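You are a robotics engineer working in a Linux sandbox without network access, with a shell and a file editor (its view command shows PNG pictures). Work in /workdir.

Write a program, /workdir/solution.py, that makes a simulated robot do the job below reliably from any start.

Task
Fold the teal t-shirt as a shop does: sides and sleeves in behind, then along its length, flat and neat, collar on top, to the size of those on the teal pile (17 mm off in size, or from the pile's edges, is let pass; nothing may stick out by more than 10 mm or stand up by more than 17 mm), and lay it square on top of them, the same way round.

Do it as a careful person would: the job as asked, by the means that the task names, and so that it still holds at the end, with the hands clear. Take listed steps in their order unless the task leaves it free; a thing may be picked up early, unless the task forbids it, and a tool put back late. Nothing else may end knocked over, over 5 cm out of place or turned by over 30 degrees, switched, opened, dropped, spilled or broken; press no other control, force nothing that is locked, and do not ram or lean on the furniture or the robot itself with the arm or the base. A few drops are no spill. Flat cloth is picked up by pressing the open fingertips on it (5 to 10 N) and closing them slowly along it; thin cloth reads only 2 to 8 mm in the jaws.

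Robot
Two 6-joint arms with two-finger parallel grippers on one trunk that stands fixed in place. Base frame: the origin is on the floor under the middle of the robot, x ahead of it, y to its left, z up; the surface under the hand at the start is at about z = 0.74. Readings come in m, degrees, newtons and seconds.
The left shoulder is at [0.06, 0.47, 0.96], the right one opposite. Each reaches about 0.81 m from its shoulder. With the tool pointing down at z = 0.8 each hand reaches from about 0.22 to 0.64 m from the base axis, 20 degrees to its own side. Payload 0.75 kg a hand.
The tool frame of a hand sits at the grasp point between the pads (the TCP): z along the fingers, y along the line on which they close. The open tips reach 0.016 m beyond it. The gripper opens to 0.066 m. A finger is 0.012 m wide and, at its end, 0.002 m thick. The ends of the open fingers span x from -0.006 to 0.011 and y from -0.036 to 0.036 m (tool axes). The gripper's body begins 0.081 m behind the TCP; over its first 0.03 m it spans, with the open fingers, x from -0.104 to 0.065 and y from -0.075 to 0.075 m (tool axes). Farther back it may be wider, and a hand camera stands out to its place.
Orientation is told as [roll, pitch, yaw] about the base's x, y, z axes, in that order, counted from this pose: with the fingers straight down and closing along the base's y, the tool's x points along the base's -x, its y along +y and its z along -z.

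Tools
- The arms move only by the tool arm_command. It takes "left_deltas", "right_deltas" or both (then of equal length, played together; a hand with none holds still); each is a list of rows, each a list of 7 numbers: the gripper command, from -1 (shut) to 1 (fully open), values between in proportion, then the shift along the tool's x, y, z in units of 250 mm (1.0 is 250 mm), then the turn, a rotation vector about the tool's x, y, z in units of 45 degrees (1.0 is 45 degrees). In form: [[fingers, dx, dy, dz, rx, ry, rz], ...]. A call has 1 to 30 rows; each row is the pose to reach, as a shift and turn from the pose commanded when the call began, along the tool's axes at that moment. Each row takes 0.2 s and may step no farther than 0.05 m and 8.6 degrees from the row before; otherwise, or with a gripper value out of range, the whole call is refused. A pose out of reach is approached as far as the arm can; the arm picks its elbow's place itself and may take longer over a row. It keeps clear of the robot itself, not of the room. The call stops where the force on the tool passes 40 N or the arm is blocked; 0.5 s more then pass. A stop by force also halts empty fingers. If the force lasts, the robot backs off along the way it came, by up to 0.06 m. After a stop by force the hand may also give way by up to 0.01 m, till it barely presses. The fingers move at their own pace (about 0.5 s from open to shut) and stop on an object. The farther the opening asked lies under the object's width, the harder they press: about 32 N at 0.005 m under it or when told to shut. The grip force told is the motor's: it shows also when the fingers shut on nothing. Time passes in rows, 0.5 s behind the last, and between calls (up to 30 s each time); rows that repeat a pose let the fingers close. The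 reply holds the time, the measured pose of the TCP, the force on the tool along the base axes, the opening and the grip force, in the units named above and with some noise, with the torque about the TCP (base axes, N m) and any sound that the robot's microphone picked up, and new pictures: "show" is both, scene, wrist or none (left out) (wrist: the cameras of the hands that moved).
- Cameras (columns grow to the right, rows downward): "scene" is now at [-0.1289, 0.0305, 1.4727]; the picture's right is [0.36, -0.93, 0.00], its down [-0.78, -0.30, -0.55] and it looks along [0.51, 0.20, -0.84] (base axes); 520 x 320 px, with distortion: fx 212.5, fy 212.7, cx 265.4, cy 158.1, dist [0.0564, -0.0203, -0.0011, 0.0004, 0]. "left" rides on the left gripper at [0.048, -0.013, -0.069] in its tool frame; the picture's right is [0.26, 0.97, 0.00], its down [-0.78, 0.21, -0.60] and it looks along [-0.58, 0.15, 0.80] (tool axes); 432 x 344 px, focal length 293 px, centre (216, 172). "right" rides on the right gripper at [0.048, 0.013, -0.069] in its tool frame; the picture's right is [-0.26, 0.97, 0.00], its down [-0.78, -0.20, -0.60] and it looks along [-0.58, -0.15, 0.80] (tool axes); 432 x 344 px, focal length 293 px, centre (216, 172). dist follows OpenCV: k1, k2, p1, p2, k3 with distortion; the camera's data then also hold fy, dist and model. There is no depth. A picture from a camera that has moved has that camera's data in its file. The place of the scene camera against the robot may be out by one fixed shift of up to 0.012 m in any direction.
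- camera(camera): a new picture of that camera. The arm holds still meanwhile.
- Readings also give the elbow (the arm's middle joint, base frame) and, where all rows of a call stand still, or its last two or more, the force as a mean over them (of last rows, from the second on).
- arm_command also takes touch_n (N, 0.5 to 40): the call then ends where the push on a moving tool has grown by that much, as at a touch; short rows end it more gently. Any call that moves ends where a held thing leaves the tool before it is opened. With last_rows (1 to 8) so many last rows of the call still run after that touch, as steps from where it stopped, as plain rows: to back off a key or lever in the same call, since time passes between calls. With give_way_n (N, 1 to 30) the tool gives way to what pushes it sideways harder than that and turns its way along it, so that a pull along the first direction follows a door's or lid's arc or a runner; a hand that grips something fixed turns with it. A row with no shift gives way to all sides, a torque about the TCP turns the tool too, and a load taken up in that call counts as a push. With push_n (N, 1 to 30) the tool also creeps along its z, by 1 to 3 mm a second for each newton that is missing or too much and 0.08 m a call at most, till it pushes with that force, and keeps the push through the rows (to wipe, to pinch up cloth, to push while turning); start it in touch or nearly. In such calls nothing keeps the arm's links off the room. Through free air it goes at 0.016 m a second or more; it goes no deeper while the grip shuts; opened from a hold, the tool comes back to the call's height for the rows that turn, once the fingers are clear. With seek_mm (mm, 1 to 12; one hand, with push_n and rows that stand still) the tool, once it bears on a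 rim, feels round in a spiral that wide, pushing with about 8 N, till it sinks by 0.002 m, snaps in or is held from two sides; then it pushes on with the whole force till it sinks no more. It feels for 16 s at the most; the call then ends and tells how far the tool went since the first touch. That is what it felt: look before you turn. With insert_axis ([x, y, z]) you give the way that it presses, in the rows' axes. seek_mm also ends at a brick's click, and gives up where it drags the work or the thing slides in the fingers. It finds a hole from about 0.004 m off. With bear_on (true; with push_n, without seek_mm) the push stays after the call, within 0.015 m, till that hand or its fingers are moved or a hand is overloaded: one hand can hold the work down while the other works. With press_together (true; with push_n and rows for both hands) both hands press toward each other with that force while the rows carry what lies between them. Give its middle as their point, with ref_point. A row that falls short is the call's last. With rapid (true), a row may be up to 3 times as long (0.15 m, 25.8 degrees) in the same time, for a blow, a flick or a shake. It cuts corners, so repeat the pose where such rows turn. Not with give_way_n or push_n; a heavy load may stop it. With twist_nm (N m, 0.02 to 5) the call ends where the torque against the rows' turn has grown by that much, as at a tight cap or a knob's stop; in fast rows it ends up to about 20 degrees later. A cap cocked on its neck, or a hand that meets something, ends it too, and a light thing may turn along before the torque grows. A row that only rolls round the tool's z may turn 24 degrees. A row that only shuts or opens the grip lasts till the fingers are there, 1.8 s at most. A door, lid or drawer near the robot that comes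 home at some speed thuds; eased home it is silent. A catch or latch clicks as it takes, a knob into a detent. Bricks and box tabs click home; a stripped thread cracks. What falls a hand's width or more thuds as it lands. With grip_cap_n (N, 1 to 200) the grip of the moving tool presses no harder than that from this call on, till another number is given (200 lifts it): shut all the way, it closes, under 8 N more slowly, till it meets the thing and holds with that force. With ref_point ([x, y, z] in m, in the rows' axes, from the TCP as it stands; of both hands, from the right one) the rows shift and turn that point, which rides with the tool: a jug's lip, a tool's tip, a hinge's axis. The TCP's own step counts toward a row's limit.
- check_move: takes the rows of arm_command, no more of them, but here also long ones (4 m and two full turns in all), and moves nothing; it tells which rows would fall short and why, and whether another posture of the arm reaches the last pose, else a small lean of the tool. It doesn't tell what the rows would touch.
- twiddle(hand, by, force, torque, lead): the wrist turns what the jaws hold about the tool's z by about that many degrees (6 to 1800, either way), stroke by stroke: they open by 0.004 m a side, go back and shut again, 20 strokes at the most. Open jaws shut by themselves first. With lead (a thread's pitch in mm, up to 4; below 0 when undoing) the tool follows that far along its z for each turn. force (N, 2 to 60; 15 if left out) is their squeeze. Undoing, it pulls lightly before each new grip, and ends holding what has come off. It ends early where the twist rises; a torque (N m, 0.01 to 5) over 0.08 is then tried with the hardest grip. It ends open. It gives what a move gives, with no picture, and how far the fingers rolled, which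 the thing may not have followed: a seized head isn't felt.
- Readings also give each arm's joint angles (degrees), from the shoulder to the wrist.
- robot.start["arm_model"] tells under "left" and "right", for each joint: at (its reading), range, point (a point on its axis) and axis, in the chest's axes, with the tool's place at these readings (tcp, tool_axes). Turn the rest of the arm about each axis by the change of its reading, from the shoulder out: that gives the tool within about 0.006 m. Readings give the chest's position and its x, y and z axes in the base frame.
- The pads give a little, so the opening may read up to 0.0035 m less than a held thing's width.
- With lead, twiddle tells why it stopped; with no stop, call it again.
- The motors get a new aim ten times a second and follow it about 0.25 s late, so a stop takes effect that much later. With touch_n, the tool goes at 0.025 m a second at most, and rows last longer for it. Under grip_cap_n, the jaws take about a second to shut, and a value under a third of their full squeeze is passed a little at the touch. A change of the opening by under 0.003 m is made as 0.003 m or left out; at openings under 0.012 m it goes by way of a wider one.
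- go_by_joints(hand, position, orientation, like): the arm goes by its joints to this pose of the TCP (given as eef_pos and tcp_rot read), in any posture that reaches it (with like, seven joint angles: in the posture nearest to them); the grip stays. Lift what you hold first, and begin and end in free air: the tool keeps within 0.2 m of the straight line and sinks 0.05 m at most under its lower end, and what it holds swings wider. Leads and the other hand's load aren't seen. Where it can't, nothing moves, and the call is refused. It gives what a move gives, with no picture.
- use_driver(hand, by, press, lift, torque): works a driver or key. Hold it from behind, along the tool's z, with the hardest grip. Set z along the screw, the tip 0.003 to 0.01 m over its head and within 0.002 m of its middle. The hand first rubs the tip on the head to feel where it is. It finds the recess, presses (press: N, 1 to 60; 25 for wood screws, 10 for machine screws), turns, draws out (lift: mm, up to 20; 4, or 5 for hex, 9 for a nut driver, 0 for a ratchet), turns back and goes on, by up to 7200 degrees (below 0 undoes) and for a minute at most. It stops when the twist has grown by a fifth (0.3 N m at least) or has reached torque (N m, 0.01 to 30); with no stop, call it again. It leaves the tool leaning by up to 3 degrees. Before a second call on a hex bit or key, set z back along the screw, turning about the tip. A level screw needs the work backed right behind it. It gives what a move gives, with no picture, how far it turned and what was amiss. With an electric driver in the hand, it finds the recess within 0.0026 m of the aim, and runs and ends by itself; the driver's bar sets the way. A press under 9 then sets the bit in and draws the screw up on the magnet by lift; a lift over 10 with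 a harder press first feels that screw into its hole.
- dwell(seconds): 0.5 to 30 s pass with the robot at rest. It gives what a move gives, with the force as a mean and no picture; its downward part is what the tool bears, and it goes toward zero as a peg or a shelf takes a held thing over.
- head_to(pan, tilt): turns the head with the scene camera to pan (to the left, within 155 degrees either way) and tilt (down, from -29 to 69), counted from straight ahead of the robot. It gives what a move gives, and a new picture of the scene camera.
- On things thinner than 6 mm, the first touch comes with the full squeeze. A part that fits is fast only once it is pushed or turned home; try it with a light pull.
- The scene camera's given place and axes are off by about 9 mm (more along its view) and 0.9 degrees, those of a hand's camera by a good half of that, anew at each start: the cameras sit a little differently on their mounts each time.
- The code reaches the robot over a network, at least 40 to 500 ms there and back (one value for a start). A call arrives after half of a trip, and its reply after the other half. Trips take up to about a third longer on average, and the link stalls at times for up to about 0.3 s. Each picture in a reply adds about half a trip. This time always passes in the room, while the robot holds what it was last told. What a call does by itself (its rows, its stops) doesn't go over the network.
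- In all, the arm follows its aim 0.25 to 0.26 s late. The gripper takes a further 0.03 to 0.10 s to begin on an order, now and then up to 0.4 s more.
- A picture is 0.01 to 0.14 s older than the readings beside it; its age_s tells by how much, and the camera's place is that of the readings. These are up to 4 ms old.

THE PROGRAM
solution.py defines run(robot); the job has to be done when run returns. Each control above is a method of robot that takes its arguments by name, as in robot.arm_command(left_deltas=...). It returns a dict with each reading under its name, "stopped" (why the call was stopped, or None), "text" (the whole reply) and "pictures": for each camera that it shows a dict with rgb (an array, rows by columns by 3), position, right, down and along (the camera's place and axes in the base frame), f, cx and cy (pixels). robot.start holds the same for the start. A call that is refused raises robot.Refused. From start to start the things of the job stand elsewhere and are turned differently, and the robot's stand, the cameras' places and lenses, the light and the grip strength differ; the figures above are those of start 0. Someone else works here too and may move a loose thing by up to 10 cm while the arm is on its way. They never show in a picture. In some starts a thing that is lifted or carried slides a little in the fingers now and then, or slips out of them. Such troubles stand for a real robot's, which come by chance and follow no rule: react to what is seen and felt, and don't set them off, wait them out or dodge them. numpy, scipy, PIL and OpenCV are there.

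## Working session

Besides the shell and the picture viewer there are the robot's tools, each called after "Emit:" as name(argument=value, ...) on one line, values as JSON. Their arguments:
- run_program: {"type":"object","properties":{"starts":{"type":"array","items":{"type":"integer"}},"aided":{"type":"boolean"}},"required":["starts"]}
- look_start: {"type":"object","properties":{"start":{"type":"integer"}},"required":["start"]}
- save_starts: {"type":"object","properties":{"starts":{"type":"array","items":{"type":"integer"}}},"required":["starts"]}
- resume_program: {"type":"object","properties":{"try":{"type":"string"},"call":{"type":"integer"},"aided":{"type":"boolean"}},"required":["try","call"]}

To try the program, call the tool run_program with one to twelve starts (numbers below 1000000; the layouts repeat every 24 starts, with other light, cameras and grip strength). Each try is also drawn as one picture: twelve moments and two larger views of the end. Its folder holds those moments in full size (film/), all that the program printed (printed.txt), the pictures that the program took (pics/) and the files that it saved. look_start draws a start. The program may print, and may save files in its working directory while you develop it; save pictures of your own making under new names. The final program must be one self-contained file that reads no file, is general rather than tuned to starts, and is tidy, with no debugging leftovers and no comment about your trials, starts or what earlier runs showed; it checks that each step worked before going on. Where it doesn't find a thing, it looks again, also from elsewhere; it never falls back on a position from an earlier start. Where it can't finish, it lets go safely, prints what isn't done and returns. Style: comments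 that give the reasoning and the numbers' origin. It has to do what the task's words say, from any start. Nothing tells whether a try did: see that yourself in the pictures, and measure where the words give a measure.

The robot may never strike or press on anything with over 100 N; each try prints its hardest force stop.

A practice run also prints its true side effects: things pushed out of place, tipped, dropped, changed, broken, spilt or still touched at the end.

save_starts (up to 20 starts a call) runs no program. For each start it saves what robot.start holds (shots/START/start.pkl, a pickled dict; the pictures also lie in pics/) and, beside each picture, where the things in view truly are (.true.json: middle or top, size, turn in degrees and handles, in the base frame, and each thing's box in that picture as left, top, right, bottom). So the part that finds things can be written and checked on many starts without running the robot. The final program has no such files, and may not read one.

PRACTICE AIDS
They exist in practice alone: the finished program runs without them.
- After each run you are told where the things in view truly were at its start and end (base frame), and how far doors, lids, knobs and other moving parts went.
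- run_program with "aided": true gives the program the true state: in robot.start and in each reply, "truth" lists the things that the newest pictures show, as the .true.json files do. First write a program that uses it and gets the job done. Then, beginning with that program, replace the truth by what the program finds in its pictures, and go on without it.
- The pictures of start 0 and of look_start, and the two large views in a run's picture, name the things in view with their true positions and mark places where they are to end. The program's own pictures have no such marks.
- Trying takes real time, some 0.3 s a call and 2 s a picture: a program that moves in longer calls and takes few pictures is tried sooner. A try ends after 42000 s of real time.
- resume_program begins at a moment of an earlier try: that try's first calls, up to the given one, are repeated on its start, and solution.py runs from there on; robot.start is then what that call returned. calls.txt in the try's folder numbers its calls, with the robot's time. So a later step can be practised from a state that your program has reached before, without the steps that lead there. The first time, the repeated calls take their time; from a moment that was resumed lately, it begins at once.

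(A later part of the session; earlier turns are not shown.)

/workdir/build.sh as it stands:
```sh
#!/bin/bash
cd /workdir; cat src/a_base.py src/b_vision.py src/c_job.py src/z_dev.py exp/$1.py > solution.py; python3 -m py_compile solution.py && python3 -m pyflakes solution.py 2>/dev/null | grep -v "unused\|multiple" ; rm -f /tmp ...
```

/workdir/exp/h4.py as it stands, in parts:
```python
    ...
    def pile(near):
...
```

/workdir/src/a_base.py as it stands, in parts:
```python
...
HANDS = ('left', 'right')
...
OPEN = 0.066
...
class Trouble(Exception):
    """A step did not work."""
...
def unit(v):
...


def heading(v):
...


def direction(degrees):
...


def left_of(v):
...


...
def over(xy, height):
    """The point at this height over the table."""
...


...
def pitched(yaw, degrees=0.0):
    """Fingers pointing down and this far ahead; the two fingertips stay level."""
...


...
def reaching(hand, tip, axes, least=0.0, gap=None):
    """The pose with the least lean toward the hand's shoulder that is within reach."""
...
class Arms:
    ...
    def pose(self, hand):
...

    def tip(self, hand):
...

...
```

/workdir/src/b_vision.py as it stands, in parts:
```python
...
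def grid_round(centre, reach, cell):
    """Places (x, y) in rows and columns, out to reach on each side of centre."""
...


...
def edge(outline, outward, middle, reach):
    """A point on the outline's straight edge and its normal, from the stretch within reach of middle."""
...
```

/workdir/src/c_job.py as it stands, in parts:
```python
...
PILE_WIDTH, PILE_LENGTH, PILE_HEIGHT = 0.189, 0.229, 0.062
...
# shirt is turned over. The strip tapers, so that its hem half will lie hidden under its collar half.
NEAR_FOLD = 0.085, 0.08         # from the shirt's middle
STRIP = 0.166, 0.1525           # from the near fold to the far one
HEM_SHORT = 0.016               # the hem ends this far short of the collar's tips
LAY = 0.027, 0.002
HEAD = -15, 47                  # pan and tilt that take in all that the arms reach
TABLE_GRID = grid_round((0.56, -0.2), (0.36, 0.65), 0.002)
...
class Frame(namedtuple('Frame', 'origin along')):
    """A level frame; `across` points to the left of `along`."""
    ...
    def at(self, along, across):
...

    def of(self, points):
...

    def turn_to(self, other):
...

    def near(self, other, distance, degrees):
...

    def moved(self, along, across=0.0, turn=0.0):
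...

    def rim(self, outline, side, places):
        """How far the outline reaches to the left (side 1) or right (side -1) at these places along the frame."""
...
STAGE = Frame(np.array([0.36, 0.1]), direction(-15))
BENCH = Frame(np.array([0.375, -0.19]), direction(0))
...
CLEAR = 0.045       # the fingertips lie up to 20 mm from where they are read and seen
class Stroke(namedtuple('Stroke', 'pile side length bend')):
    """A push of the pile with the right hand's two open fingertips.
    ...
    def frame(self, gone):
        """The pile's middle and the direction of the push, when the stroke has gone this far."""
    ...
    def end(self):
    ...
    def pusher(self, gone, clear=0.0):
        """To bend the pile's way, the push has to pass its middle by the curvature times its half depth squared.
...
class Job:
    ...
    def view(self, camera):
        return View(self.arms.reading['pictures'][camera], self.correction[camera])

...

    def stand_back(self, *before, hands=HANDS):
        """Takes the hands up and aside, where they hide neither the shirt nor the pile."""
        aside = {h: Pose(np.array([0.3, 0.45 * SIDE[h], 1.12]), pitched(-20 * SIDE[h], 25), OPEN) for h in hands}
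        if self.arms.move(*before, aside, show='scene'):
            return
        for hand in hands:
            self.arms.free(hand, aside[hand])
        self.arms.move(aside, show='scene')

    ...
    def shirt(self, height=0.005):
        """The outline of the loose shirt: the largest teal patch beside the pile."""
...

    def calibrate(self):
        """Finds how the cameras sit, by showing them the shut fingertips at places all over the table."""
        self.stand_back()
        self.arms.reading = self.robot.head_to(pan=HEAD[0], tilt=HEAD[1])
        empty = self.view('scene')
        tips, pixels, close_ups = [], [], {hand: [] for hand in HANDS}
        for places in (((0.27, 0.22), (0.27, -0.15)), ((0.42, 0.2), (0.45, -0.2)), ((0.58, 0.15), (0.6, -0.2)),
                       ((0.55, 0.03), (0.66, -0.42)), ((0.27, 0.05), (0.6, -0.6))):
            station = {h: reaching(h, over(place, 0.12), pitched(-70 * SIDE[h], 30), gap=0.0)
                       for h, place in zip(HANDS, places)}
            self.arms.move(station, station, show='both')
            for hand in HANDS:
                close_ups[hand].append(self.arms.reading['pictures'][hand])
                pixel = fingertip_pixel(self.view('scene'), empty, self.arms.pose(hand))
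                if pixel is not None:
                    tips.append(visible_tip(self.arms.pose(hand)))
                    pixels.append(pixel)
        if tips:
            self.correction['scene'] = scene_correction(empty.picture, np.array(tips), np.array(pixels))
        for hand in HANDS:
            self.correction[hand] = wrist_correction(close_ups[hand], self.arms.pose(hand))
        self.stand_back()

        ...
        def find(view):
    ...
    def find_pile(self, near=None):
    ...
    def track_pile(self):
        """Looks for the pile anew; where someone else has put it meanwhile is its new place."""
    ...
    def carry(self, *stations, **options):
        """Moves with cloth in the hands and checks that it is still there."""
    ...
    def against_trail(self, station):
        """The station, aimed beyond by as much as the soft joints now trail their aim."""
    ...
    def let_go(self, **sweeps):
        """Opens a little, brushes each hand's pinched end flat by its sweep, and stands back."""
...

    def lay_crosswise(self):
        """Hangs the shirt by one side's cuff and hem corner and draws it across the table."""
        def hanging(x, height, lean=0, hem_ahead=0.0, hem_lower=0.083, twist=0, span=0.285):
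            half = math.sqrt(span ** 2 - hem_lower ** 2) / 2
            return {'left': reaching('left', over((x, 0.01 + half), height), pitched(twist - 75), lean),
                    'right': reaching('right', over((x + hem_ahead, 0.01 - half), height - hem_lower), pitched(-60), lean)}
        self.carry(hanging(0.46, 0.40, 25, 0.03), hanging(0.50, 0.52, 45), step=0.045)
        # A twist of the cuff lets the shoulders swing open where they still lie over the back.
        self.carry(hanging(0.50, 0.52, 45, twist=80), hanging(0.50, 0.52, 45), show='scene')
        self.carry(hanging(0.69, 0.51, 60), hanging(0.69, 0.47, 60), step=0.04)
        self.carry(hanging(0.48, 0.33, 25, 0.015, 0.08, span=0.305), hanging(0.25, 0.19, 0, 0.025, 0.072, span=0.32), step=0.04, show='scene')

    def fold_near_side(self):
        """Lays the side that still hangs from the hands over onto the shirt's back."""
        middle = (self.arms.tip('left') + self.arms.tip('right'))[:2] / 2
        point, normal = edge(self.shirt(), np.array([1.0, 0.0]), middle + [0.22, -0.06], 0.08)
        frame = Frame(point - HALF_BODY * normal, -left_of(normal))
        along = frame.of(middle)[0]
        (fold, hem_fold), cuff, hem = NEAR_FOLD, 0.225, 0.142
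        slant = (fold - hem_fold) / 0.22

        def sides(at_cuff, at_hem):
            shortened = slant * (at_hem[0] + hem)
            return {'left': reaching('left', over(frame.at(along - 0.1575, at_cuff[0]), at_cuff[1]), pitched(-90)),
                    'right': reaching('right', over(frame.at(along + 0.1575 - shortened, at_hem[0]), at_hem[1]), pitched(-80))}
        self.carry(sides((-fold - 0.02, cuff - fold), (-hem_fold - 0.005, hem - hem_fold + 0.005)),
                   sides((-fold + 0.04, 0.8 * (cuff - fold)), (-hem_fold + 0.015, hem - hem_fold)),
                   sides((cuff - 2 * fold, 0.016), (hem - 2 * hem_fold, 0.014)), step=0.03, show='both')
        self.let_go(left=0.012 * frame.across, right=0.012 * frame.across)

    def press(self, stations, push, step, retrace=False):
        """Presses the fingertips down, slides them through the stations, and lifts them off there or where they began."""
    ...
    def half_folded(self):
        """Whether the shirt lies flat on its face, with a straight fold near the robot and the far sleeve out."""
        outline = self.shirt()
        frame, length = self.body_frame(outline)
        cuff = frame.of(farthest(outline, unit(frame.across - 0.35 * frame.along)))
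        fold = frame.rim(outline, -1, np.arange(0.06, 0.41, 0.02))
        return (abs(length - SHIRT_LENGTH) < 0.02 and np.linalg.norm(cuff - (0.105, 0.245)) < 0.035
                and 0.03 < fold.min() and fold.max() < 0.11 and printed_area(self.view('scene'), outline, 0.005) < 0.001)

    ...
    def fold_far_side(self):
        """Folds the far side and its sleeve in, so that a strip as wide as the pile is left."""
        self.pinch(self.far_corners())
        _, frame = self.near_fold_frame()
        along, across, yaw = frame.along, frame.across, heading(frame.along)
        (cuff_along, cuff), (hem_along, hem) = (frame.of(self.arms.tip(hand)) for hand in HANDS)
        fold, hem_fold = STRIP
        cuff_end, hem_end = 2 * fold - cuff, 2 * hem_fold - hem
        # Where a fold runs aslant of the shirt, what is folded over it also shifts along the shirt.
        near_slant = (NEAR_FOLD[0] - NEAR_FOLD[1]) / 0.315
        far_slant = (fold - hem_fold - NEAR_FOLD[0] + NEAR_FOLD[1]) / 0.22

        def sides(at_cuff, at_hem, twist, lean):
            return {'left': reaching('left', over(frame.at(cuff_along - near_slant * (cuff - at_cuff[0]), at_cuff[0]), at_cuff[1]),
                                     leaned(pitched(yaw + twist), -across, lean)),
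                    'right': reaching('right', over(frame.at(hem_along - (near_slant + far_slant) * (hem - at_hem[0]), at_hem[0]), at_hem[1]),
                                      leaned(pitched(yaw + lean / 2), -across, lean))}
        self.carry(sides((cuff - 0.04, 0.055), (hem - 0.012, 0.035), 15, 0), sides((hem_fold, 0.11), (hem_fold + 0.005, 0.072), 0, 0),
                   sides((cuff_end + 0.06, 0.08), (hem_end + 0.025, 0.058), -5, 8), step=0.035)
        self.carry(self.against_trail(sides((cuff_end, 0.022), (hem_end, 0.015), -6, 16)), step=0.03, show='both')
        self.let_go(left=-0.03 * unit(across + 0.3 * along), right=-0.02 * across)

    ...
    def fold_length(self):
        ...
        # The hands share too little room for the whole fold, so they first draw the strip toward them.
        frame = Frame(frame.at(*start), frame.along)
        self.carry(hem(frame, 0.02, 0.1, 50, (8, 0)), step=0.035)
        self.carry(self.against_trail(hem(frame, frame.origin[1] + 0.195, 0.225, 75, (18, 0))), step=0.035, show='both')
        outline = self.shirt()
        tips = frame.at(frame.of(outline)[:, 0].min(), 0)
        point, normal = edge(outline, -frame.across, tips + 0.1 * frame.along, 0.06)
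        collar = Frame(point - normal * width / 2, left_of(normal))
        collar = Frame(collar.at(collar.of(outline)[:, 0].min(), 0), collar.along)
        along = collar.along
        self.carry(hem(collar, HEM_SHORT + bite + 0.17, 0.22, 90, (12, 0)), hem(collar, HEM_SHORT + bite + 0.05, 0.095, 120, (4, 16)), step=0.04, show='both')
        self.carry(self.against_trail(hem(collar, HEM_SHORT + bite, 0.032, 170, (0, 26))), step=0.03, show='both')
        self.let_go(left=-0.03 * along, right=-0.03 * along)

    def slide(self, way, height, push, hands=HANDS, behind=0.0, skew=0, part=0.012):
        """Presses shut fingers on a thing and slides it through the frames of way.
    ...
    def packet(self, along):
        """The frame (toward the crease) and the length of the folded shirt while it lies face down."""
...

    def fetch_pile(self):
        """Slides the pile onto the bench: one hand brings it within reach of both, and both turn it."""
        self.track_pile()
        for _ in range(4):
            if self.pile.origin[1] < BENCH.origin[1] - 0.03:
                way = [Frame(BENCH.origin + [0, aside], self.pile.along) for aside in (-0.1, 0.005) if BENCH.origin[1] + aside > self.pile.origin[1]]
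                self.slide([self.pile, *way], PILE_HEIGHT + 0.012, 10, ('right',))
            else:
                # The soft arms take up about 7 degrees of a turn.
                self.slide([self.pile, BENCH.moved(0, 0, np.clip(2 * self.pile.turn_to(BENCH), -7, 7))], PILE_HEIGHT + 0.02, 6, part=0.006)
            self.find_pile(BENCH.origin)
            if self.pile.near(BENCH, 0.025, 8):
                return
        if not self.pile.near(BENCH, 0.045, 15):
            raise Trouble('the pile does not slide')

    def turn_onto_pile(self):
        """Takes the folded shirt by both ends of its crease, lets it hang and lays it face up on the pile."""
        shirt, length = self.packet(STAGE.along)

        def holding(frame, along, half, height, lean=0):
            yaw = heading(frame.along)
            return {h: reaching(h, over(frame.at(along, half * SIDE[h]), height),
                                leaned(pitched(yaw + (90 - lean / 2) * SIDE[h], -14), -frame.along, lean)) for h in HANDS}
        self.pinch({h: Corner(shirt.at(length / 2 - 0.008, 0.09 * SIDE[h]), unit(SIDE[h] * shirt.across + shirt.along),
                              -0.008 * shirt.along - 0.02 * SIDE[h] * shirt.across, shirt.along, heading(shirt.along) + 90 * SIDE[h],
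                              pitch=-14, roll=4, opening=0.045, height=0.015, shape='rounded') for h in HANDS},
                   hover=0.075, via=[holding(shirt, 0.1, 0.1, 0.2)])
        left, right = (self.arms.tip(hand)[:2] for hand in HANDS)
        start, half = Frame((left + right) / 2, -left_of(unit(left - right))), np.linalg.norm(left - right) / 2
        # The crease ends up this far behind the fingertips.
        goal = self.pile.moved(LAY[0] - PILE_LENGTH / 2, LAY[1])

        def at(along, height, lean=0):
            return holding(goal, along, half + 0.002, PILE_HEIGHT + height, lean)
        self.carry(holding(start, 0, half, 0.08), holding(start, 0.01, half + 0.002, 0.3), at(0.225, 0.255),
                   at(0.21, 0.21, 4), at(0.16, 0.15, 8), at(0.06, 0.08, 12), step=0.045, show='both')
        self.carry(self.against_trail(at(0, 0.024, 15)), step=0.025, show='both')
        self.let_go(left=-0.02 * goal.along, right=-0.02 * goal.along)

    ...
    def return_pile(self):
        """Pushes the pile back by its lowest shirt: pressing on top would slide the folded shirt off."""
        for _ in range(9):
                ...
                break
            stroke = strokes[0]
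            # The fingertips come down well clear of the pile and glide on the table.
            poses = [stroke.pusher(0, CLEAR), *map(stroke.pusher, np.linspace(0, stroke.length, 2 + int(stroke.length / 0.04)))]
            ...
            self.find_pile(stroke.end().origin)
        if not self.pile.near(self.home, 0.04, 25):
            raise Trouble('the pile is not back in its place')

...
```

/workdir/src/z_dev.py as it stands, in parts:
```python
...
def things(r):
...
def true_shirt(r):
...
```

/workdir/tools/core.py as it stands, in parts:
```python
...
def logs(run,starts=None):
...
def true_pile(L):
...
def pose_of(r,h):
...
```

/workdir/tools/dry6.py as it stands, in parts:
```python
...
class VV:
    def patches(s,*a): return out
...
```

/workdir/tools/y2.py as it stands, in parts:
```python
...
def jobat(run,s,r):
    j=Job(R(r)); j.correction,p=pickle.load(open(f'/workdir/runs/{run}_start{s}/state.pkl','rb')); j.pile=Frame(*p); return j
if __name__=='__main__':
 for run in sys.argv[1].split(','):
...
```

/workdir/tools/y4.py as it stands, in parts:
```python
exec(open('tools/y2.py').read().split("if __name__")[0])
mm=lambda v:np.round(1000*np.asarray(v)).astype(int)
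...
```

View /tmp/a.png

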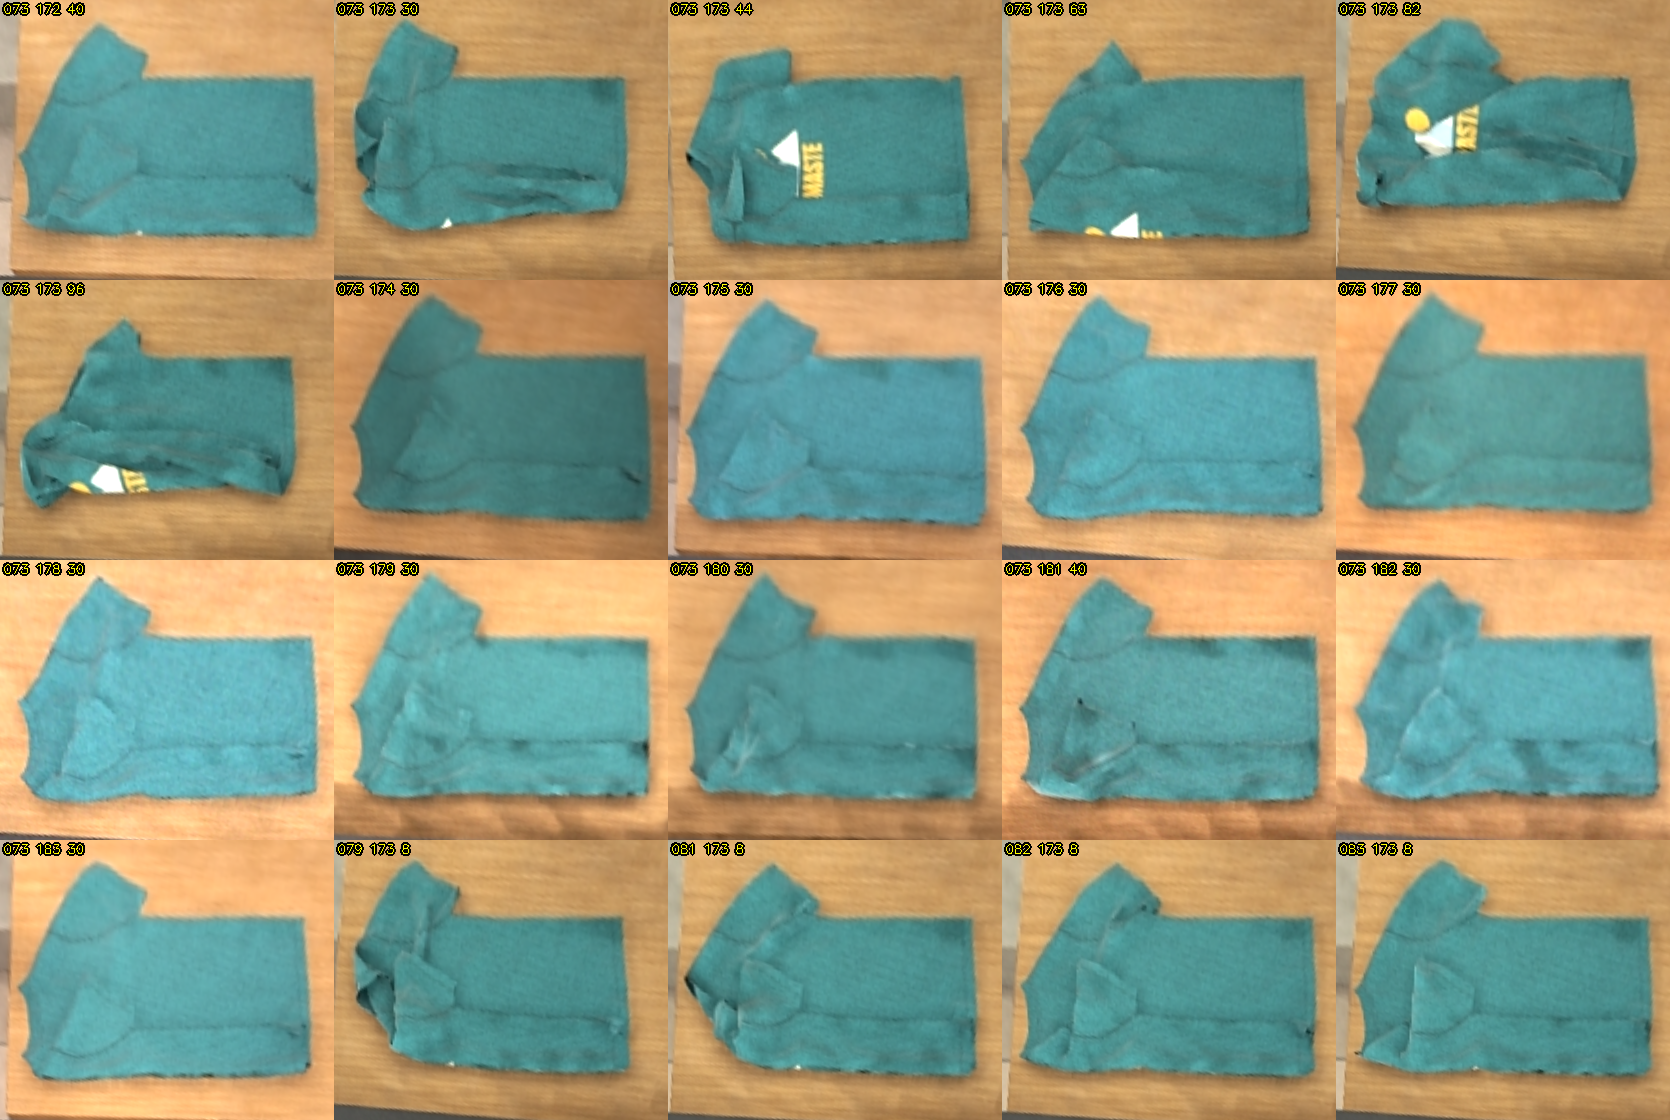

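```bash
cd /workdir; python3 - <<'EOF'
p='src/c_job.py'; s=open(p).read()
def rep(a,b):
    global s
    assert s.count(a)==1,(s.count(a),a); s=s.replace(a,b)
rep('''NEAR_FOLD = 0.085, 0.08         # from the shirt's middle
STRIP = 0.166, 0.1525           # from the near fold to the far one
HEM_SHORT = 0.016               # the hem ends this far short of the collar's tips
LAY = 0.027, 0.002
''','''NEAR_FOLD = 0.09, 0.085         # from the shirt's middle
STRIP = 0.171, 0.157            # from the near fold to the far one
HEM_SHORT = 0.016               # the hem ends this far short of the collar's tips
# Where the hands let go of the crease, from the pile's near end: the crease lies 27 mm behind the
# fingertips, and the shirt, which is thicker at one side, settles 3 degrees clockwise of the hands.
LAY = 0.027, -0.005, 3
''')
a=s.index('    def lay_crosswise'); b=s.index('    def fold_near_side')
s=s[:a]+'''    def lay_crosswise(self):
        """Hangs the shirt by one side's cuff and hem corner and draws it across the table."""
        def hanging(x, y, height, lean, hem_lower, hem_ahead=0.0, span=0.285):
            half = math.sqrt(span ** 2 - hem_lower ** 2) / 2
            return {'left': reaching('left', over((x, y + half), height), pitched(-75), lean),
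                    'right': reaching('right', over((x + hem_ahead, y - half), height - hem_lower), pitched(-60), lean)}
        # The cuff lies 83 mm farther out than the hem, so it hangs straight with the hem that much lower.
        self.carry(hanging(0.46, 0.01, 0.4, 25, 0.083, 0.03), hanging(0.5, 0.01, 0.52, 45, 0.083), step=0.045)
        # Tilted toward the collar, it lets shoulders that still lie over the back fall open.
        self.carry(hanging(0.5, 0.01, 0.51, 45, 0.04), hanging(0.68, 0.02, 0.5, 60, 0.04), hanging(0.68, 0.02, 0.46, 60, 0.04), step=0.04)
        self.carry(hanging(0.48, 0.015, 0.32, 25, 0.04, 0.015, 0.3), hanging(0.25, 0.01, 0.19, 0, 0.072, 0.025, 0.32), step=0.04, show='scene')

'''+s[b:]
rep("np.arange(0.06, 0.41, 0.02))","np.arange(0.02, 0.41, 0.02))")
rep("and 0.03 < fold.min() and fold.max() < 0.11","and 0.03 < fold.min() and fold.max() < 0.115")
rep('''                   sides((cuff_end + 0.06, 0.08), (hem_end + 0.025, 0.058), -5, 8), step=0.035)
        self.carry(self.against_trail(sides((cuff_end, 0.022), (hem_end, 0.015), -6, 16)), step=0.03, show='both')
''','''                   sides((cuff_end + 0.07, 0.08), (hem_end + 0.035, 0.058), -5, 8), step=0.035)
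        # The hands stop short and look at the strip's width in its middle; a fold moves half as far as its edge.
        rest = 0.025
        for _ in range(2):
            self.carry(self.against_trail(sides((cuff_end + rest, 0.022), (hem_end + 0.7 * rest, 0.015), -6, 16)), step=0.03, show='both')
            outline, places = self.shirt(0.008), np.arange(-0.05, 0.07, 0.02)
            excess = np.median(frame.rim(outline, 1, places) + frame.rim(outline, -1, places)) - (0.8 * fold + 0.2 * hem_fold)
            rest -= np.clip(2 * excess, 0, 0.04)
        self.carry(self.against_trail(sides((cuff_end + rest, 0.022), (hem_end + 0.7 * rest, 0.015), -6, 16)), step=0.03, show='both')
''')
open(p,'w').write(s)
EOF
```

```text
(no output)
```

```bash
cd /workdir; python3 - <<'EOF'
p='src/c_job.py'; s=open(p).read()
def rep(a,b):
    global s
    assert s.count(a)==1,(s.count(a),a); s=s.replace(a,b)
rep("STRIP = 0.171, 0.157  ","STRIP = 0.168, 0.154  ")
a=s.index("        # The hands stop short and look"); b=s.index("        self.let_go(left=-0.03 * unit(across + 0.3")
s=s[:a]+'''        # The hands stop short and go on by what the strip is still too wide: a fold moves half as far as its edge.
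        rest, middle = 0.025, np.arange(-0.05, 0.07, 0.02)
        for _ in range(3):
            self.carry(self.against_trail(sides((cuff_end + rest, 0.022), (hem_end + rest, 0.015), -6, 16)), step=0.03, show='both')
            outline = self.shirt(0.008)
            excess = np.median(frame.rim(outline, 1, middle) + frame.rim(outline, -1, middle)) - fold
            if excess < 0.003:
                break
            rest -= min(2 * excess, 0.04)
'''+s[b:]
rep('''        collar = Frame(collar.at(collar.of(outline)[:, 0].min(), 0), collar.along)
''','''        # The hands stay as far off the strip's middle as they gripped it; the hem falls 3 mm outward.
        collar = collar.moved(collar.of(outline)[:, 0].min(), 0.8 * start[1] - 0.003)
''')
rep("goal = self.pile.moved(LAY[0] - PILE_LENGTH / 2, LAY[1])","goal = self.pile.moved(-PILE_LENGTH / 2).moved(*LAY)")
rep('''        # The crease ends up this far behind the fingertips.
''','')
a=s.index('    def fetch_pile'); b=s.index('    def turn_onto_pile')
s=s[:a]+'''    def push(self, stroke):
        """The fingertips come down well clear of the pile and glide on the table."""
        poses = [stroke.pusher(0, CLEAR), *map(stroke.pusher, np.linspace(0, stroke.length, 2 + int(stroke.length / 0.04)))]
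        self.press([{'right': reaching('right', pose.tip, pose.axes, gap=OPEN)} for pose in poses], 2, 0.015, retrace=True)
        self.find_pile(stroke.end().origin)

    def true_up(self):
        """Pushes the pile's top shirt back where it has slipped off those below it to the left."""
        pieces = self.view('scene').patches(grid_round(self.pile.origin, 0.25, 0.002), 2 / 3 * PILE_HEIGHT)
        slip = np.median(self.pile.rim(np.concatenate(pieces), -1, (-0.05, 0, 0.05))) - PILE_WIDTH / 2
        # Seen aslant, the top shirt of a neat pile covers up to 20 mm of that level beyond its edge.
        if slip > 0.03:
            self.push(Stroke(self.pile, -90, slip + 0.01, 0))

    def fetch_pile(self):
        """Slides the pile onto the bench: one hand brings it within reach of both, and both turn it."""
        self.track_pile()
        for _ in range(14):
            way = BENCH.origin - self.pile.origin
            if way[1] > 0.03:
                # Short legs: even if the top shirt came along alone, its middle would stay over the others.
                goal = Frame(self.pile.origin + unit(way) * min(np.linalg.norm(way) + 0.01, 0.08), self.pile.along)
                self.slide([self.pile, goal], PILE_HEIGHT + 0.012, 10, ('right',))
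            else:
                # The soft arms take up about 7 degrees of a turn.
                goal = BENCH.moved(0, 0, np.clip(2 * self.pile.turn_to(BENCH), -7, 7))
                self.slide([self.pile, goal], PILE_HEIGHT + 0.02, 6, part=0.006)
            self.find_pile(goal.origin)
            self.true_up()
            if self.pile.near(BENCH, 0.025, 8):
                return
        if not self.pile.near(BENCH, 0.045, 15):
            raise Trouble('the pile does not slide')

'''+s[b:]
a=s.index("            stroke = strokes[0]\n"); b=s.index("        if not self.pile.near(self.home, 0.04, 25)")
s=s[:a]+"            self.push(strokes[0])\n"+s[b:]
open(p,'w').write(s)
EOF
cat > tools/y5.py <<'EOF'
exec(open('tools/y2.py').read().split("if __name__")[0])
mm=lambda v:np.round(1000*np.asarray(v)).astype(int)
for run in sys.argv[1].split(','):
  for s,L in logs(run):
    out=[]
    for i,(t,r,_) in enumerate(L):
        if ('fetch_pile' in t or run in('072','074','075','076','077') or 'calibrate' in t) and 'stand_back' in t and 'scene' in (r.get('pictures') or {}) and i>5:
            try: j=jobat(run,s,r)
            except Exception as e: continue
            S={round(x['centre'][2],2):x for x in things(r) if x['name'].startswith('fold')}
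            if 0.79 not in S: continue
            j.seek=lambda what,find:find(j.view('scene'))
            j.find_pile(np.array(S[0.79]['centre'][:2]))
            if j.pile is None: continue
            pieces = j.view('scene').patches(grid_round(j.pile.origin, 0.25, 0.002), 2 / 3 * PILE_HEIGHT)
            slip = np.median(j.pile.rim(np.concatenate(pieces), -1, (-0.05, 0, 0.05))) - PILE_WIDTH / 2
            tr=[mm(-(np.array(S[z]['centre'][:2])-S[0.79]['centre'][:2])@j.pile.across) for z in (0.77,0.75) if z in S]
            out.append(f"{mm(slip)}({','.join(map(str,tr))})")
    print(run,s,*out)
EOF
python3 tools/y5.py 069,072,073,074,075,076,077
```

```text
069 156 3(13,5) 33(47) 32(46)
069 157 1(4,-3) 3(5) 2()
069 158 2(4,-1) 4(4) 4()
069 159 4(7) 2(6)
069 160 1(5,-1) 5(4) 3()
069 161 7(3)
069 162 9(7,2) 4(6)
069 163 9(7,-2) 7(8) 4(4)
069 168 1(9,4) 0(9)
069 169 9(7,3)
069 170 3(4,-2) 5(5) 2()
069 171 8(6,-2) 3(7) 4(2) 3(1)
072 84
072 108
072 132
072 156
072 157
072 159
073 172 9(2) 8(5) 6(4)
073 173 14(4,-3)
073 174 7(10,4) 4(9) 1(1) 0(1)
073 175 4(8) 2(8,0) 2(3)
073 176 7(9,0)
073 177 1() 4(4,-2) 4()
073 178 0(5,-1) 3(3) 2(6)
073 179 7(2,-3) 4(2) 4(3)
073 180 5(13,5) 2(15) 1(5)
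073 181 4(4,-3) 5(5) 4()
073 182 2(4,-1) 6(4) 3()
073 183 2(7,-1) 4(10)
074 176
075 176
076 176
077 156
077 159
077 176
077 177
```

```bash
cd /workdir; for s in 172 174 179 180 182 183; do echo $s; grep -A2 "lay_on_pile.pat" runs/073_start$s/log.txt | grep "shirt\|right tip" | awk '/shirt/{printf "%s ", $NF} /right tip/{ match($0,/F \[[^]]*\]/); printf "%s ", substr($0,RSTART,RLENGTH)}'; echo; done; cat tools/stereo.py | head -50
```

```text
172
F [-2.3, -2.4, 0.4] 0.848 F [0.3, 0.0, -0.8] 0.849 F [-0.6, -0.5, -0.2] 0.846 F [-0.1, -0.7, -0.8] 0.842 F [-0.7, 0.3, -1.0] 0.842 F [0.1, -0.8, -1.0] 0.839 F [0.0, 0.8, -1.6] 0.839 
174
F [-1.1, -0.3, -0.1] 0.842 F [0.7, -0.6, -1.0] 0.838 F [0.1, 0.1, -0.5] 0.838 F [-0.3, 0.6, -1.0] 0.837 F [0.7, 0.7, -1.2] 0.837 F [-0.6, 0.1, -1.7] 0.837 F [0.3, -0.1, -1.0] 0.837 
179
F [-1.4, -1.5, -0.4] 0.846 F [-0.8, -0.5, -0.7] 0.843 F [0.6, 0.6, -1.1] 0.839 F [1.1, -1.5, -0.7] 0.839 F [-0.3, -0.8, -1.0] 0.839 F [0.6, -0.2, -1.6] 0.839 F [-0.1, -0.9, -1.2] 0.839 
180
F [-1.2, -1.0, 0.1] 0.843 F [0.0, 0.1, -1.2] 0.843 F [-0.3, 0.2, -0.4] 0.84 F [-0.3, -0.4, -1.3] 0.839 F [0.1, 0.4, -0.4] 0.839 F [0.4, -0.6, -1.0] 0.839 F [-0.8, -0.4, -0.4] 0.839 
182
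F [-1.6, -1.1, -0.9] 0.844 F [-0.7, 0.2, -0.6] 0.855 F [-0.2, 0.4, -0.5] 0.844 F [0.3, 0.1, -0.4] 0.844 F [0.2, 0.5, -0.6] 0.844 F [-1.0, -0.1, -1.6] 0.844 F [0.1, -0.2, -0.4] 0.844 
183
F [-1.8, -2.4, -0.2] 0.841 F [0.0, -0.8, -1.5] 0.841 F [0.7, -0.4, -1.3] 0.84 F [-1.0, 1.2, -0.9] 0.838 F [0.2, -0.2, -1.2] 0.838 F [0.4, -0.6, -1.1] 0.838 F [0.5, 0.1, -0.9] 0.838 
# stereo.py RUN [base]: height map from the last two 'scan' pictures
exec(open('tools/core.py').read())
def hp(g):
    g=g.mean(-1); return cv2.GaussianBlur(g,(0,0),1.0)-cv2.GaussianBlur(g,(0,0),5)
def ncc(a,b,s=6):
    f=lambda x:cv2.GaussianBlur(x,(0,0),s); return f(a*b)/np.sqrt((f(a*a)+0.05)*(f(b*b)+0.05))
def heights(L,base):
    rs=[r for t,r,_ in L if 'scan right' in t][-2:]; T=true_shirt(rs[-1])
    A,B=(View(r['pictures']['right']) for r in rs); G=grid_round(T['centre'][:2],0.17,0.001)
    a=hp(A.colours(G,0)); wood=cv2.erode(((tealness(A.colours(G,0))<-0.12)&(tealness(B.colours(G,0))<-0.12)).astype(np.uint8),np.ones((15,15)))>0
    side=unit((A.eye-B.eye)[:2]); 
    best=max(((ncc(a,hp(B.colours(G+[dx,dy],0)))[wood].mean(),dx,dy) for dx in np.arange(-0.008,0.0081,0.001) for dy in np.arange(-0.008,0.0081,0.001)))
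    best=max(((ncc(a,hp(B.colours(G+[dx,dy],0)))[wood].mean(),dx,dy) for dx in best[1]+np.arange(-3,4)*0.00025 for dy in best[2]+np.arange(-3,4)*0.00025))
    hs=np.arange(base-0.02,base+0.056,0.002)
    S=np.array([ncc(hp(A.colours(G,h)),hp(B.colours(G+best[1:],h))) for h in hs])
    H=hs[S.argmax(0)]-base; ok=(S.max(0)>0.45)&(tealness(A.colours(G,base+0.02))>-0.08)
    return G,cv2.medianBlur(H.astype(np.float32),5),ok,A.colours(G,base+0.02),T,best
if __name__=='__main__':
    ims=[];labs=[]; base=float(sys.argv[2]) if len(sys.argv)>2 else 0.062
    for run in sys.argv[1].split(','):
      for s,L in logs(run):
        try: G,H,ok,rgb,T,best=heights(L,base)
        except Exception as e: continue
        c=cv2.applyColorMap(np.clip(H/0.045*255,0,255).astype(np.uint8),cv2.COLORMAP_JET); c[~ok]=0
        print(run,s,'top',round(T['top_z']-0.74-base,3),'pct',np.percentile(H[ok],[10,50,90,99]),np.round(best,4))
        ims+=[rgb[::-1,::-1,::-1].astype(np.uint8).copy(),c[::-1,::-1].copy()]; labs+=[f'{run} s{s}','0..45mm']
    mont(ims,min(len(ims),int(sys.argv[3]) if len(sys.argv)>3 else 4),'v/a.png',1.0,labs)
```

```bash
cd /workdir; grep -n "^LAY" src_old*/c_job.py; cat > tools/y6.py <<'EOF'
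exec(open('tools/y2.py').read().split("if __name__")[0])
import re
mm=lambda v:np.round(1000*np.asarray(v)).astype(int)
rows=[]
for run in sys.argv[1].split(','):
  for s,L in logs(run):
    k=[i for i,(t,r,_) in enumerate(L) if 'turn_onto_pile' in t]
    if not k: continue
    pin=[i for i in k if 'pinch!' in L[i][0]]; car=[i for i in k if 'carry' in L[i][0]]
    if not pin or not car: continue
    pin=pin[-1]
    b=[i for i in range(k[0]) if 'scene' in (L[i][1].get('pictures') or {})][-1]
    j=jobat(run,s,L[b][1]); j.find_pile(BENCH.origin); sh,ln=j.packet(STAGE.along)
    l,r_=(pose_of(L[pin][1],h).tip[:2] for h in HANDS); st=Frame((l+r_)/2,-left_of(unit(l-r_)))
    l,r_=(pose_of(L[car[-1]][1],h).tip[:2] for h in HANDS); en=Frame((l+r_)/2,-left_of(unit(l-r_)))
    p=true_pile(L[b:]); f=Frame(np.array(p['centre'][:2]),direction(p['yaw']+90))
    p2=true_pile(L[k[-1]:]); f2=Frame(np.array(p2['centre'][:2]),direction(p2['yaw']+90))
    T=true_shirt(L[k[-1]][1]); c=f2.of(np.array(T['corners']))
    cr=c[c[:,0]<0]; co=c[c[:,0]>0]
    if len(cr)!=2: continue
    cr=cr[np.argsort(cr[:,1])]
    x=[*(sh.of(st.origin)-[ln/2,0]),sh.turn_to(st)/1000]
    y=[*cr.mean(0),*co.mean(0),-heading((cr[1]-cr[0])[::-1])/1000]
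    e=[*(j.pile.of(en.origin)+[PILE_LENGTH/2,0]),j.pile.turn_to(en)/1000]
    print(run,s,'grip',mm(x),'release',mm(e),'scene pile err',mm([*f.of(j.pile.origin),f.turn_to(j.pile)/1000]),'| crease',mm(y[:2]),'collar',mm(y[2:4]),'crease turn',mm(y[4]),'pile moved',mm(f.of(f2.origin)))
    rows.append([*x,*e,*y])
R=1000*np.array(rows); print(R.mean(0).round(1),R.std(0).round(1)); print(np.corrcoef(R.T).round(2)[:6,6:])
EOF
python3 tools/y6.py 068,069,073
```

```text
src_old73/c_job.py:12:LAY = 0.027, 0.002
069 156 grip [-3  4 -1] release [ 31 -20   0] scene pile err [-3  2  1] | crease [-109  -16] collar [ 88 -10] crease turn 1 pile moved [0 0]
069 157 grip [-8  1 -3] release [25 -2 -2] scene pile err [2 0 0] | crease [-111    4] collar [93 -2] crease turn 0 pile moved [0 0]
069 158 grip [-24  -1   2] release [23  7 -3] scene pile err [3 4 0] | crease [-110    0] collar [76  5] crease turn 5 pile moved [0 0]
069 159 grip [-6 -2  1] release [30 -7 -1] scene pile err [-1  2  1] | crease [-108   -2] collar [96  4] crease turn 2 pile moved [0 0]
069 160 grip [-12  -7  -2] release [23 -5 -2] scene pile err [1 2 0] | crease [-109   -4] collar [83  9] crease turn 1 pile moved [0 0]
069 162 grip [-17  -7  -1] release [24 -2 -4] scene pile err [ 2 -1  1] | crease [-111    0] collar [ 79 -15] crease turn -5 pile moved [0 0]
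069 163 grip [-16   5 -10] release [28 -2 -1] scene pile err [1 2 1] | crease [-109   -2] collar [86  4] crease turn -2 pile moved [0 0]
069 168 grip [-8  4 -3] release [27 -4 -1] scene pile err [0 3 0] | crease [-106  -11] collar [ 96 -16] crease turn 5 pile moved [0 1]
069 170 grip [-15   0   7] release [28 -1 -2] scene pile err [0 4 0] | crease [-110    1] collar [81 24] crease turn 4 pile moved [0 0]
069 171 grip [-12  -4  -4] release [27 -4 -1] scene pile err [-1  1  0] | crease [-108   -6] collar [89  3] crease turn 4 pile moved [-1  0]
073 172 grip [-23   1   1] release [33  4 -2] scene pile err [ 7 -1  1] | crease [-97  -7] collar [111   1] crease turn 2 pile moved [0 0]
073 174 grip [-20 -13   0] release [30  2 -2] scene pile err [ 1  4 -1] | crease [-104   11] collar [ 89 -15] crease turn -3 pile moved [0 0]
073 175 grip [-14 -11  -6] release [33  3 -2] scene pile err [3 4 0] | crease [-96  12] collar [105  -1] crease turn -4 pile moved [0 0]
073 177 grip [-8 -8 -4] release [33  3 -3] scene pile err [1 5 1] | crease [-101   14] collar [85 17] crease turn -2 pile moved [0 0]
073 178 grip [-11  -7  -4] release [31  6 -3] scene pile err [0 3 0] | crease [-98  10] collar [95  8] crease turn -1 pile moved [0 0]
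073 179 grip [-16  -9  -9] release [28  4 -1] scene pile err [1 2 0] | crease [-102    4] collar [101 -11] crease turn -4 pile moved [0 0]
073 180 grip [-3  5 -5] release [30  4  0] scene pile err [-4  2  0] | crease [-103    8] collar [97 -8] crease turn 0 pile moved [0 0]
073 181 grip [-6  3 -6] release [30  2 -3] scene pile err [ 2 -1  2] | crease [-102    2] collar [ 95 -18] crease turn -2 pile moved [0 0]
073 182 grip [-21  -3   3] release [31  3 -4] scene pile err [3 3 1] | crease [-100   -1] collar [92 -7] crease turn 3 pile moved [0 0]
073 183 grip [-17  -3   3] release [31  3 -3] scene pile err [-2  7  0] | crease [-109    9] collar [88 17] crease turn 2 pile moved [0 0]
[ -13.1   -2.4   -2.    28.9   -0.5   -2.  -105.1    1.3   91.2   -0.6    0.4] [ 6.2  5.4  4.3  3.1  5.8  1.2  4.8  7.8  8.4 11.7  2.9]
[[-0.13 -0.1   0.09 -0.14 -0.06]
 [-0.3  -0.56  0.03 -0.09  0.5 ]
 [-0.28 -0.17 -0.3   0.35  0.58]
 [ 0.7   0.26  0.61  0.05 -0.16]
 [ 0.51  0.69  0.19  0.17 -0.17]
 [-0.04 -0.34  0.33 -0.25  0.17]]
```

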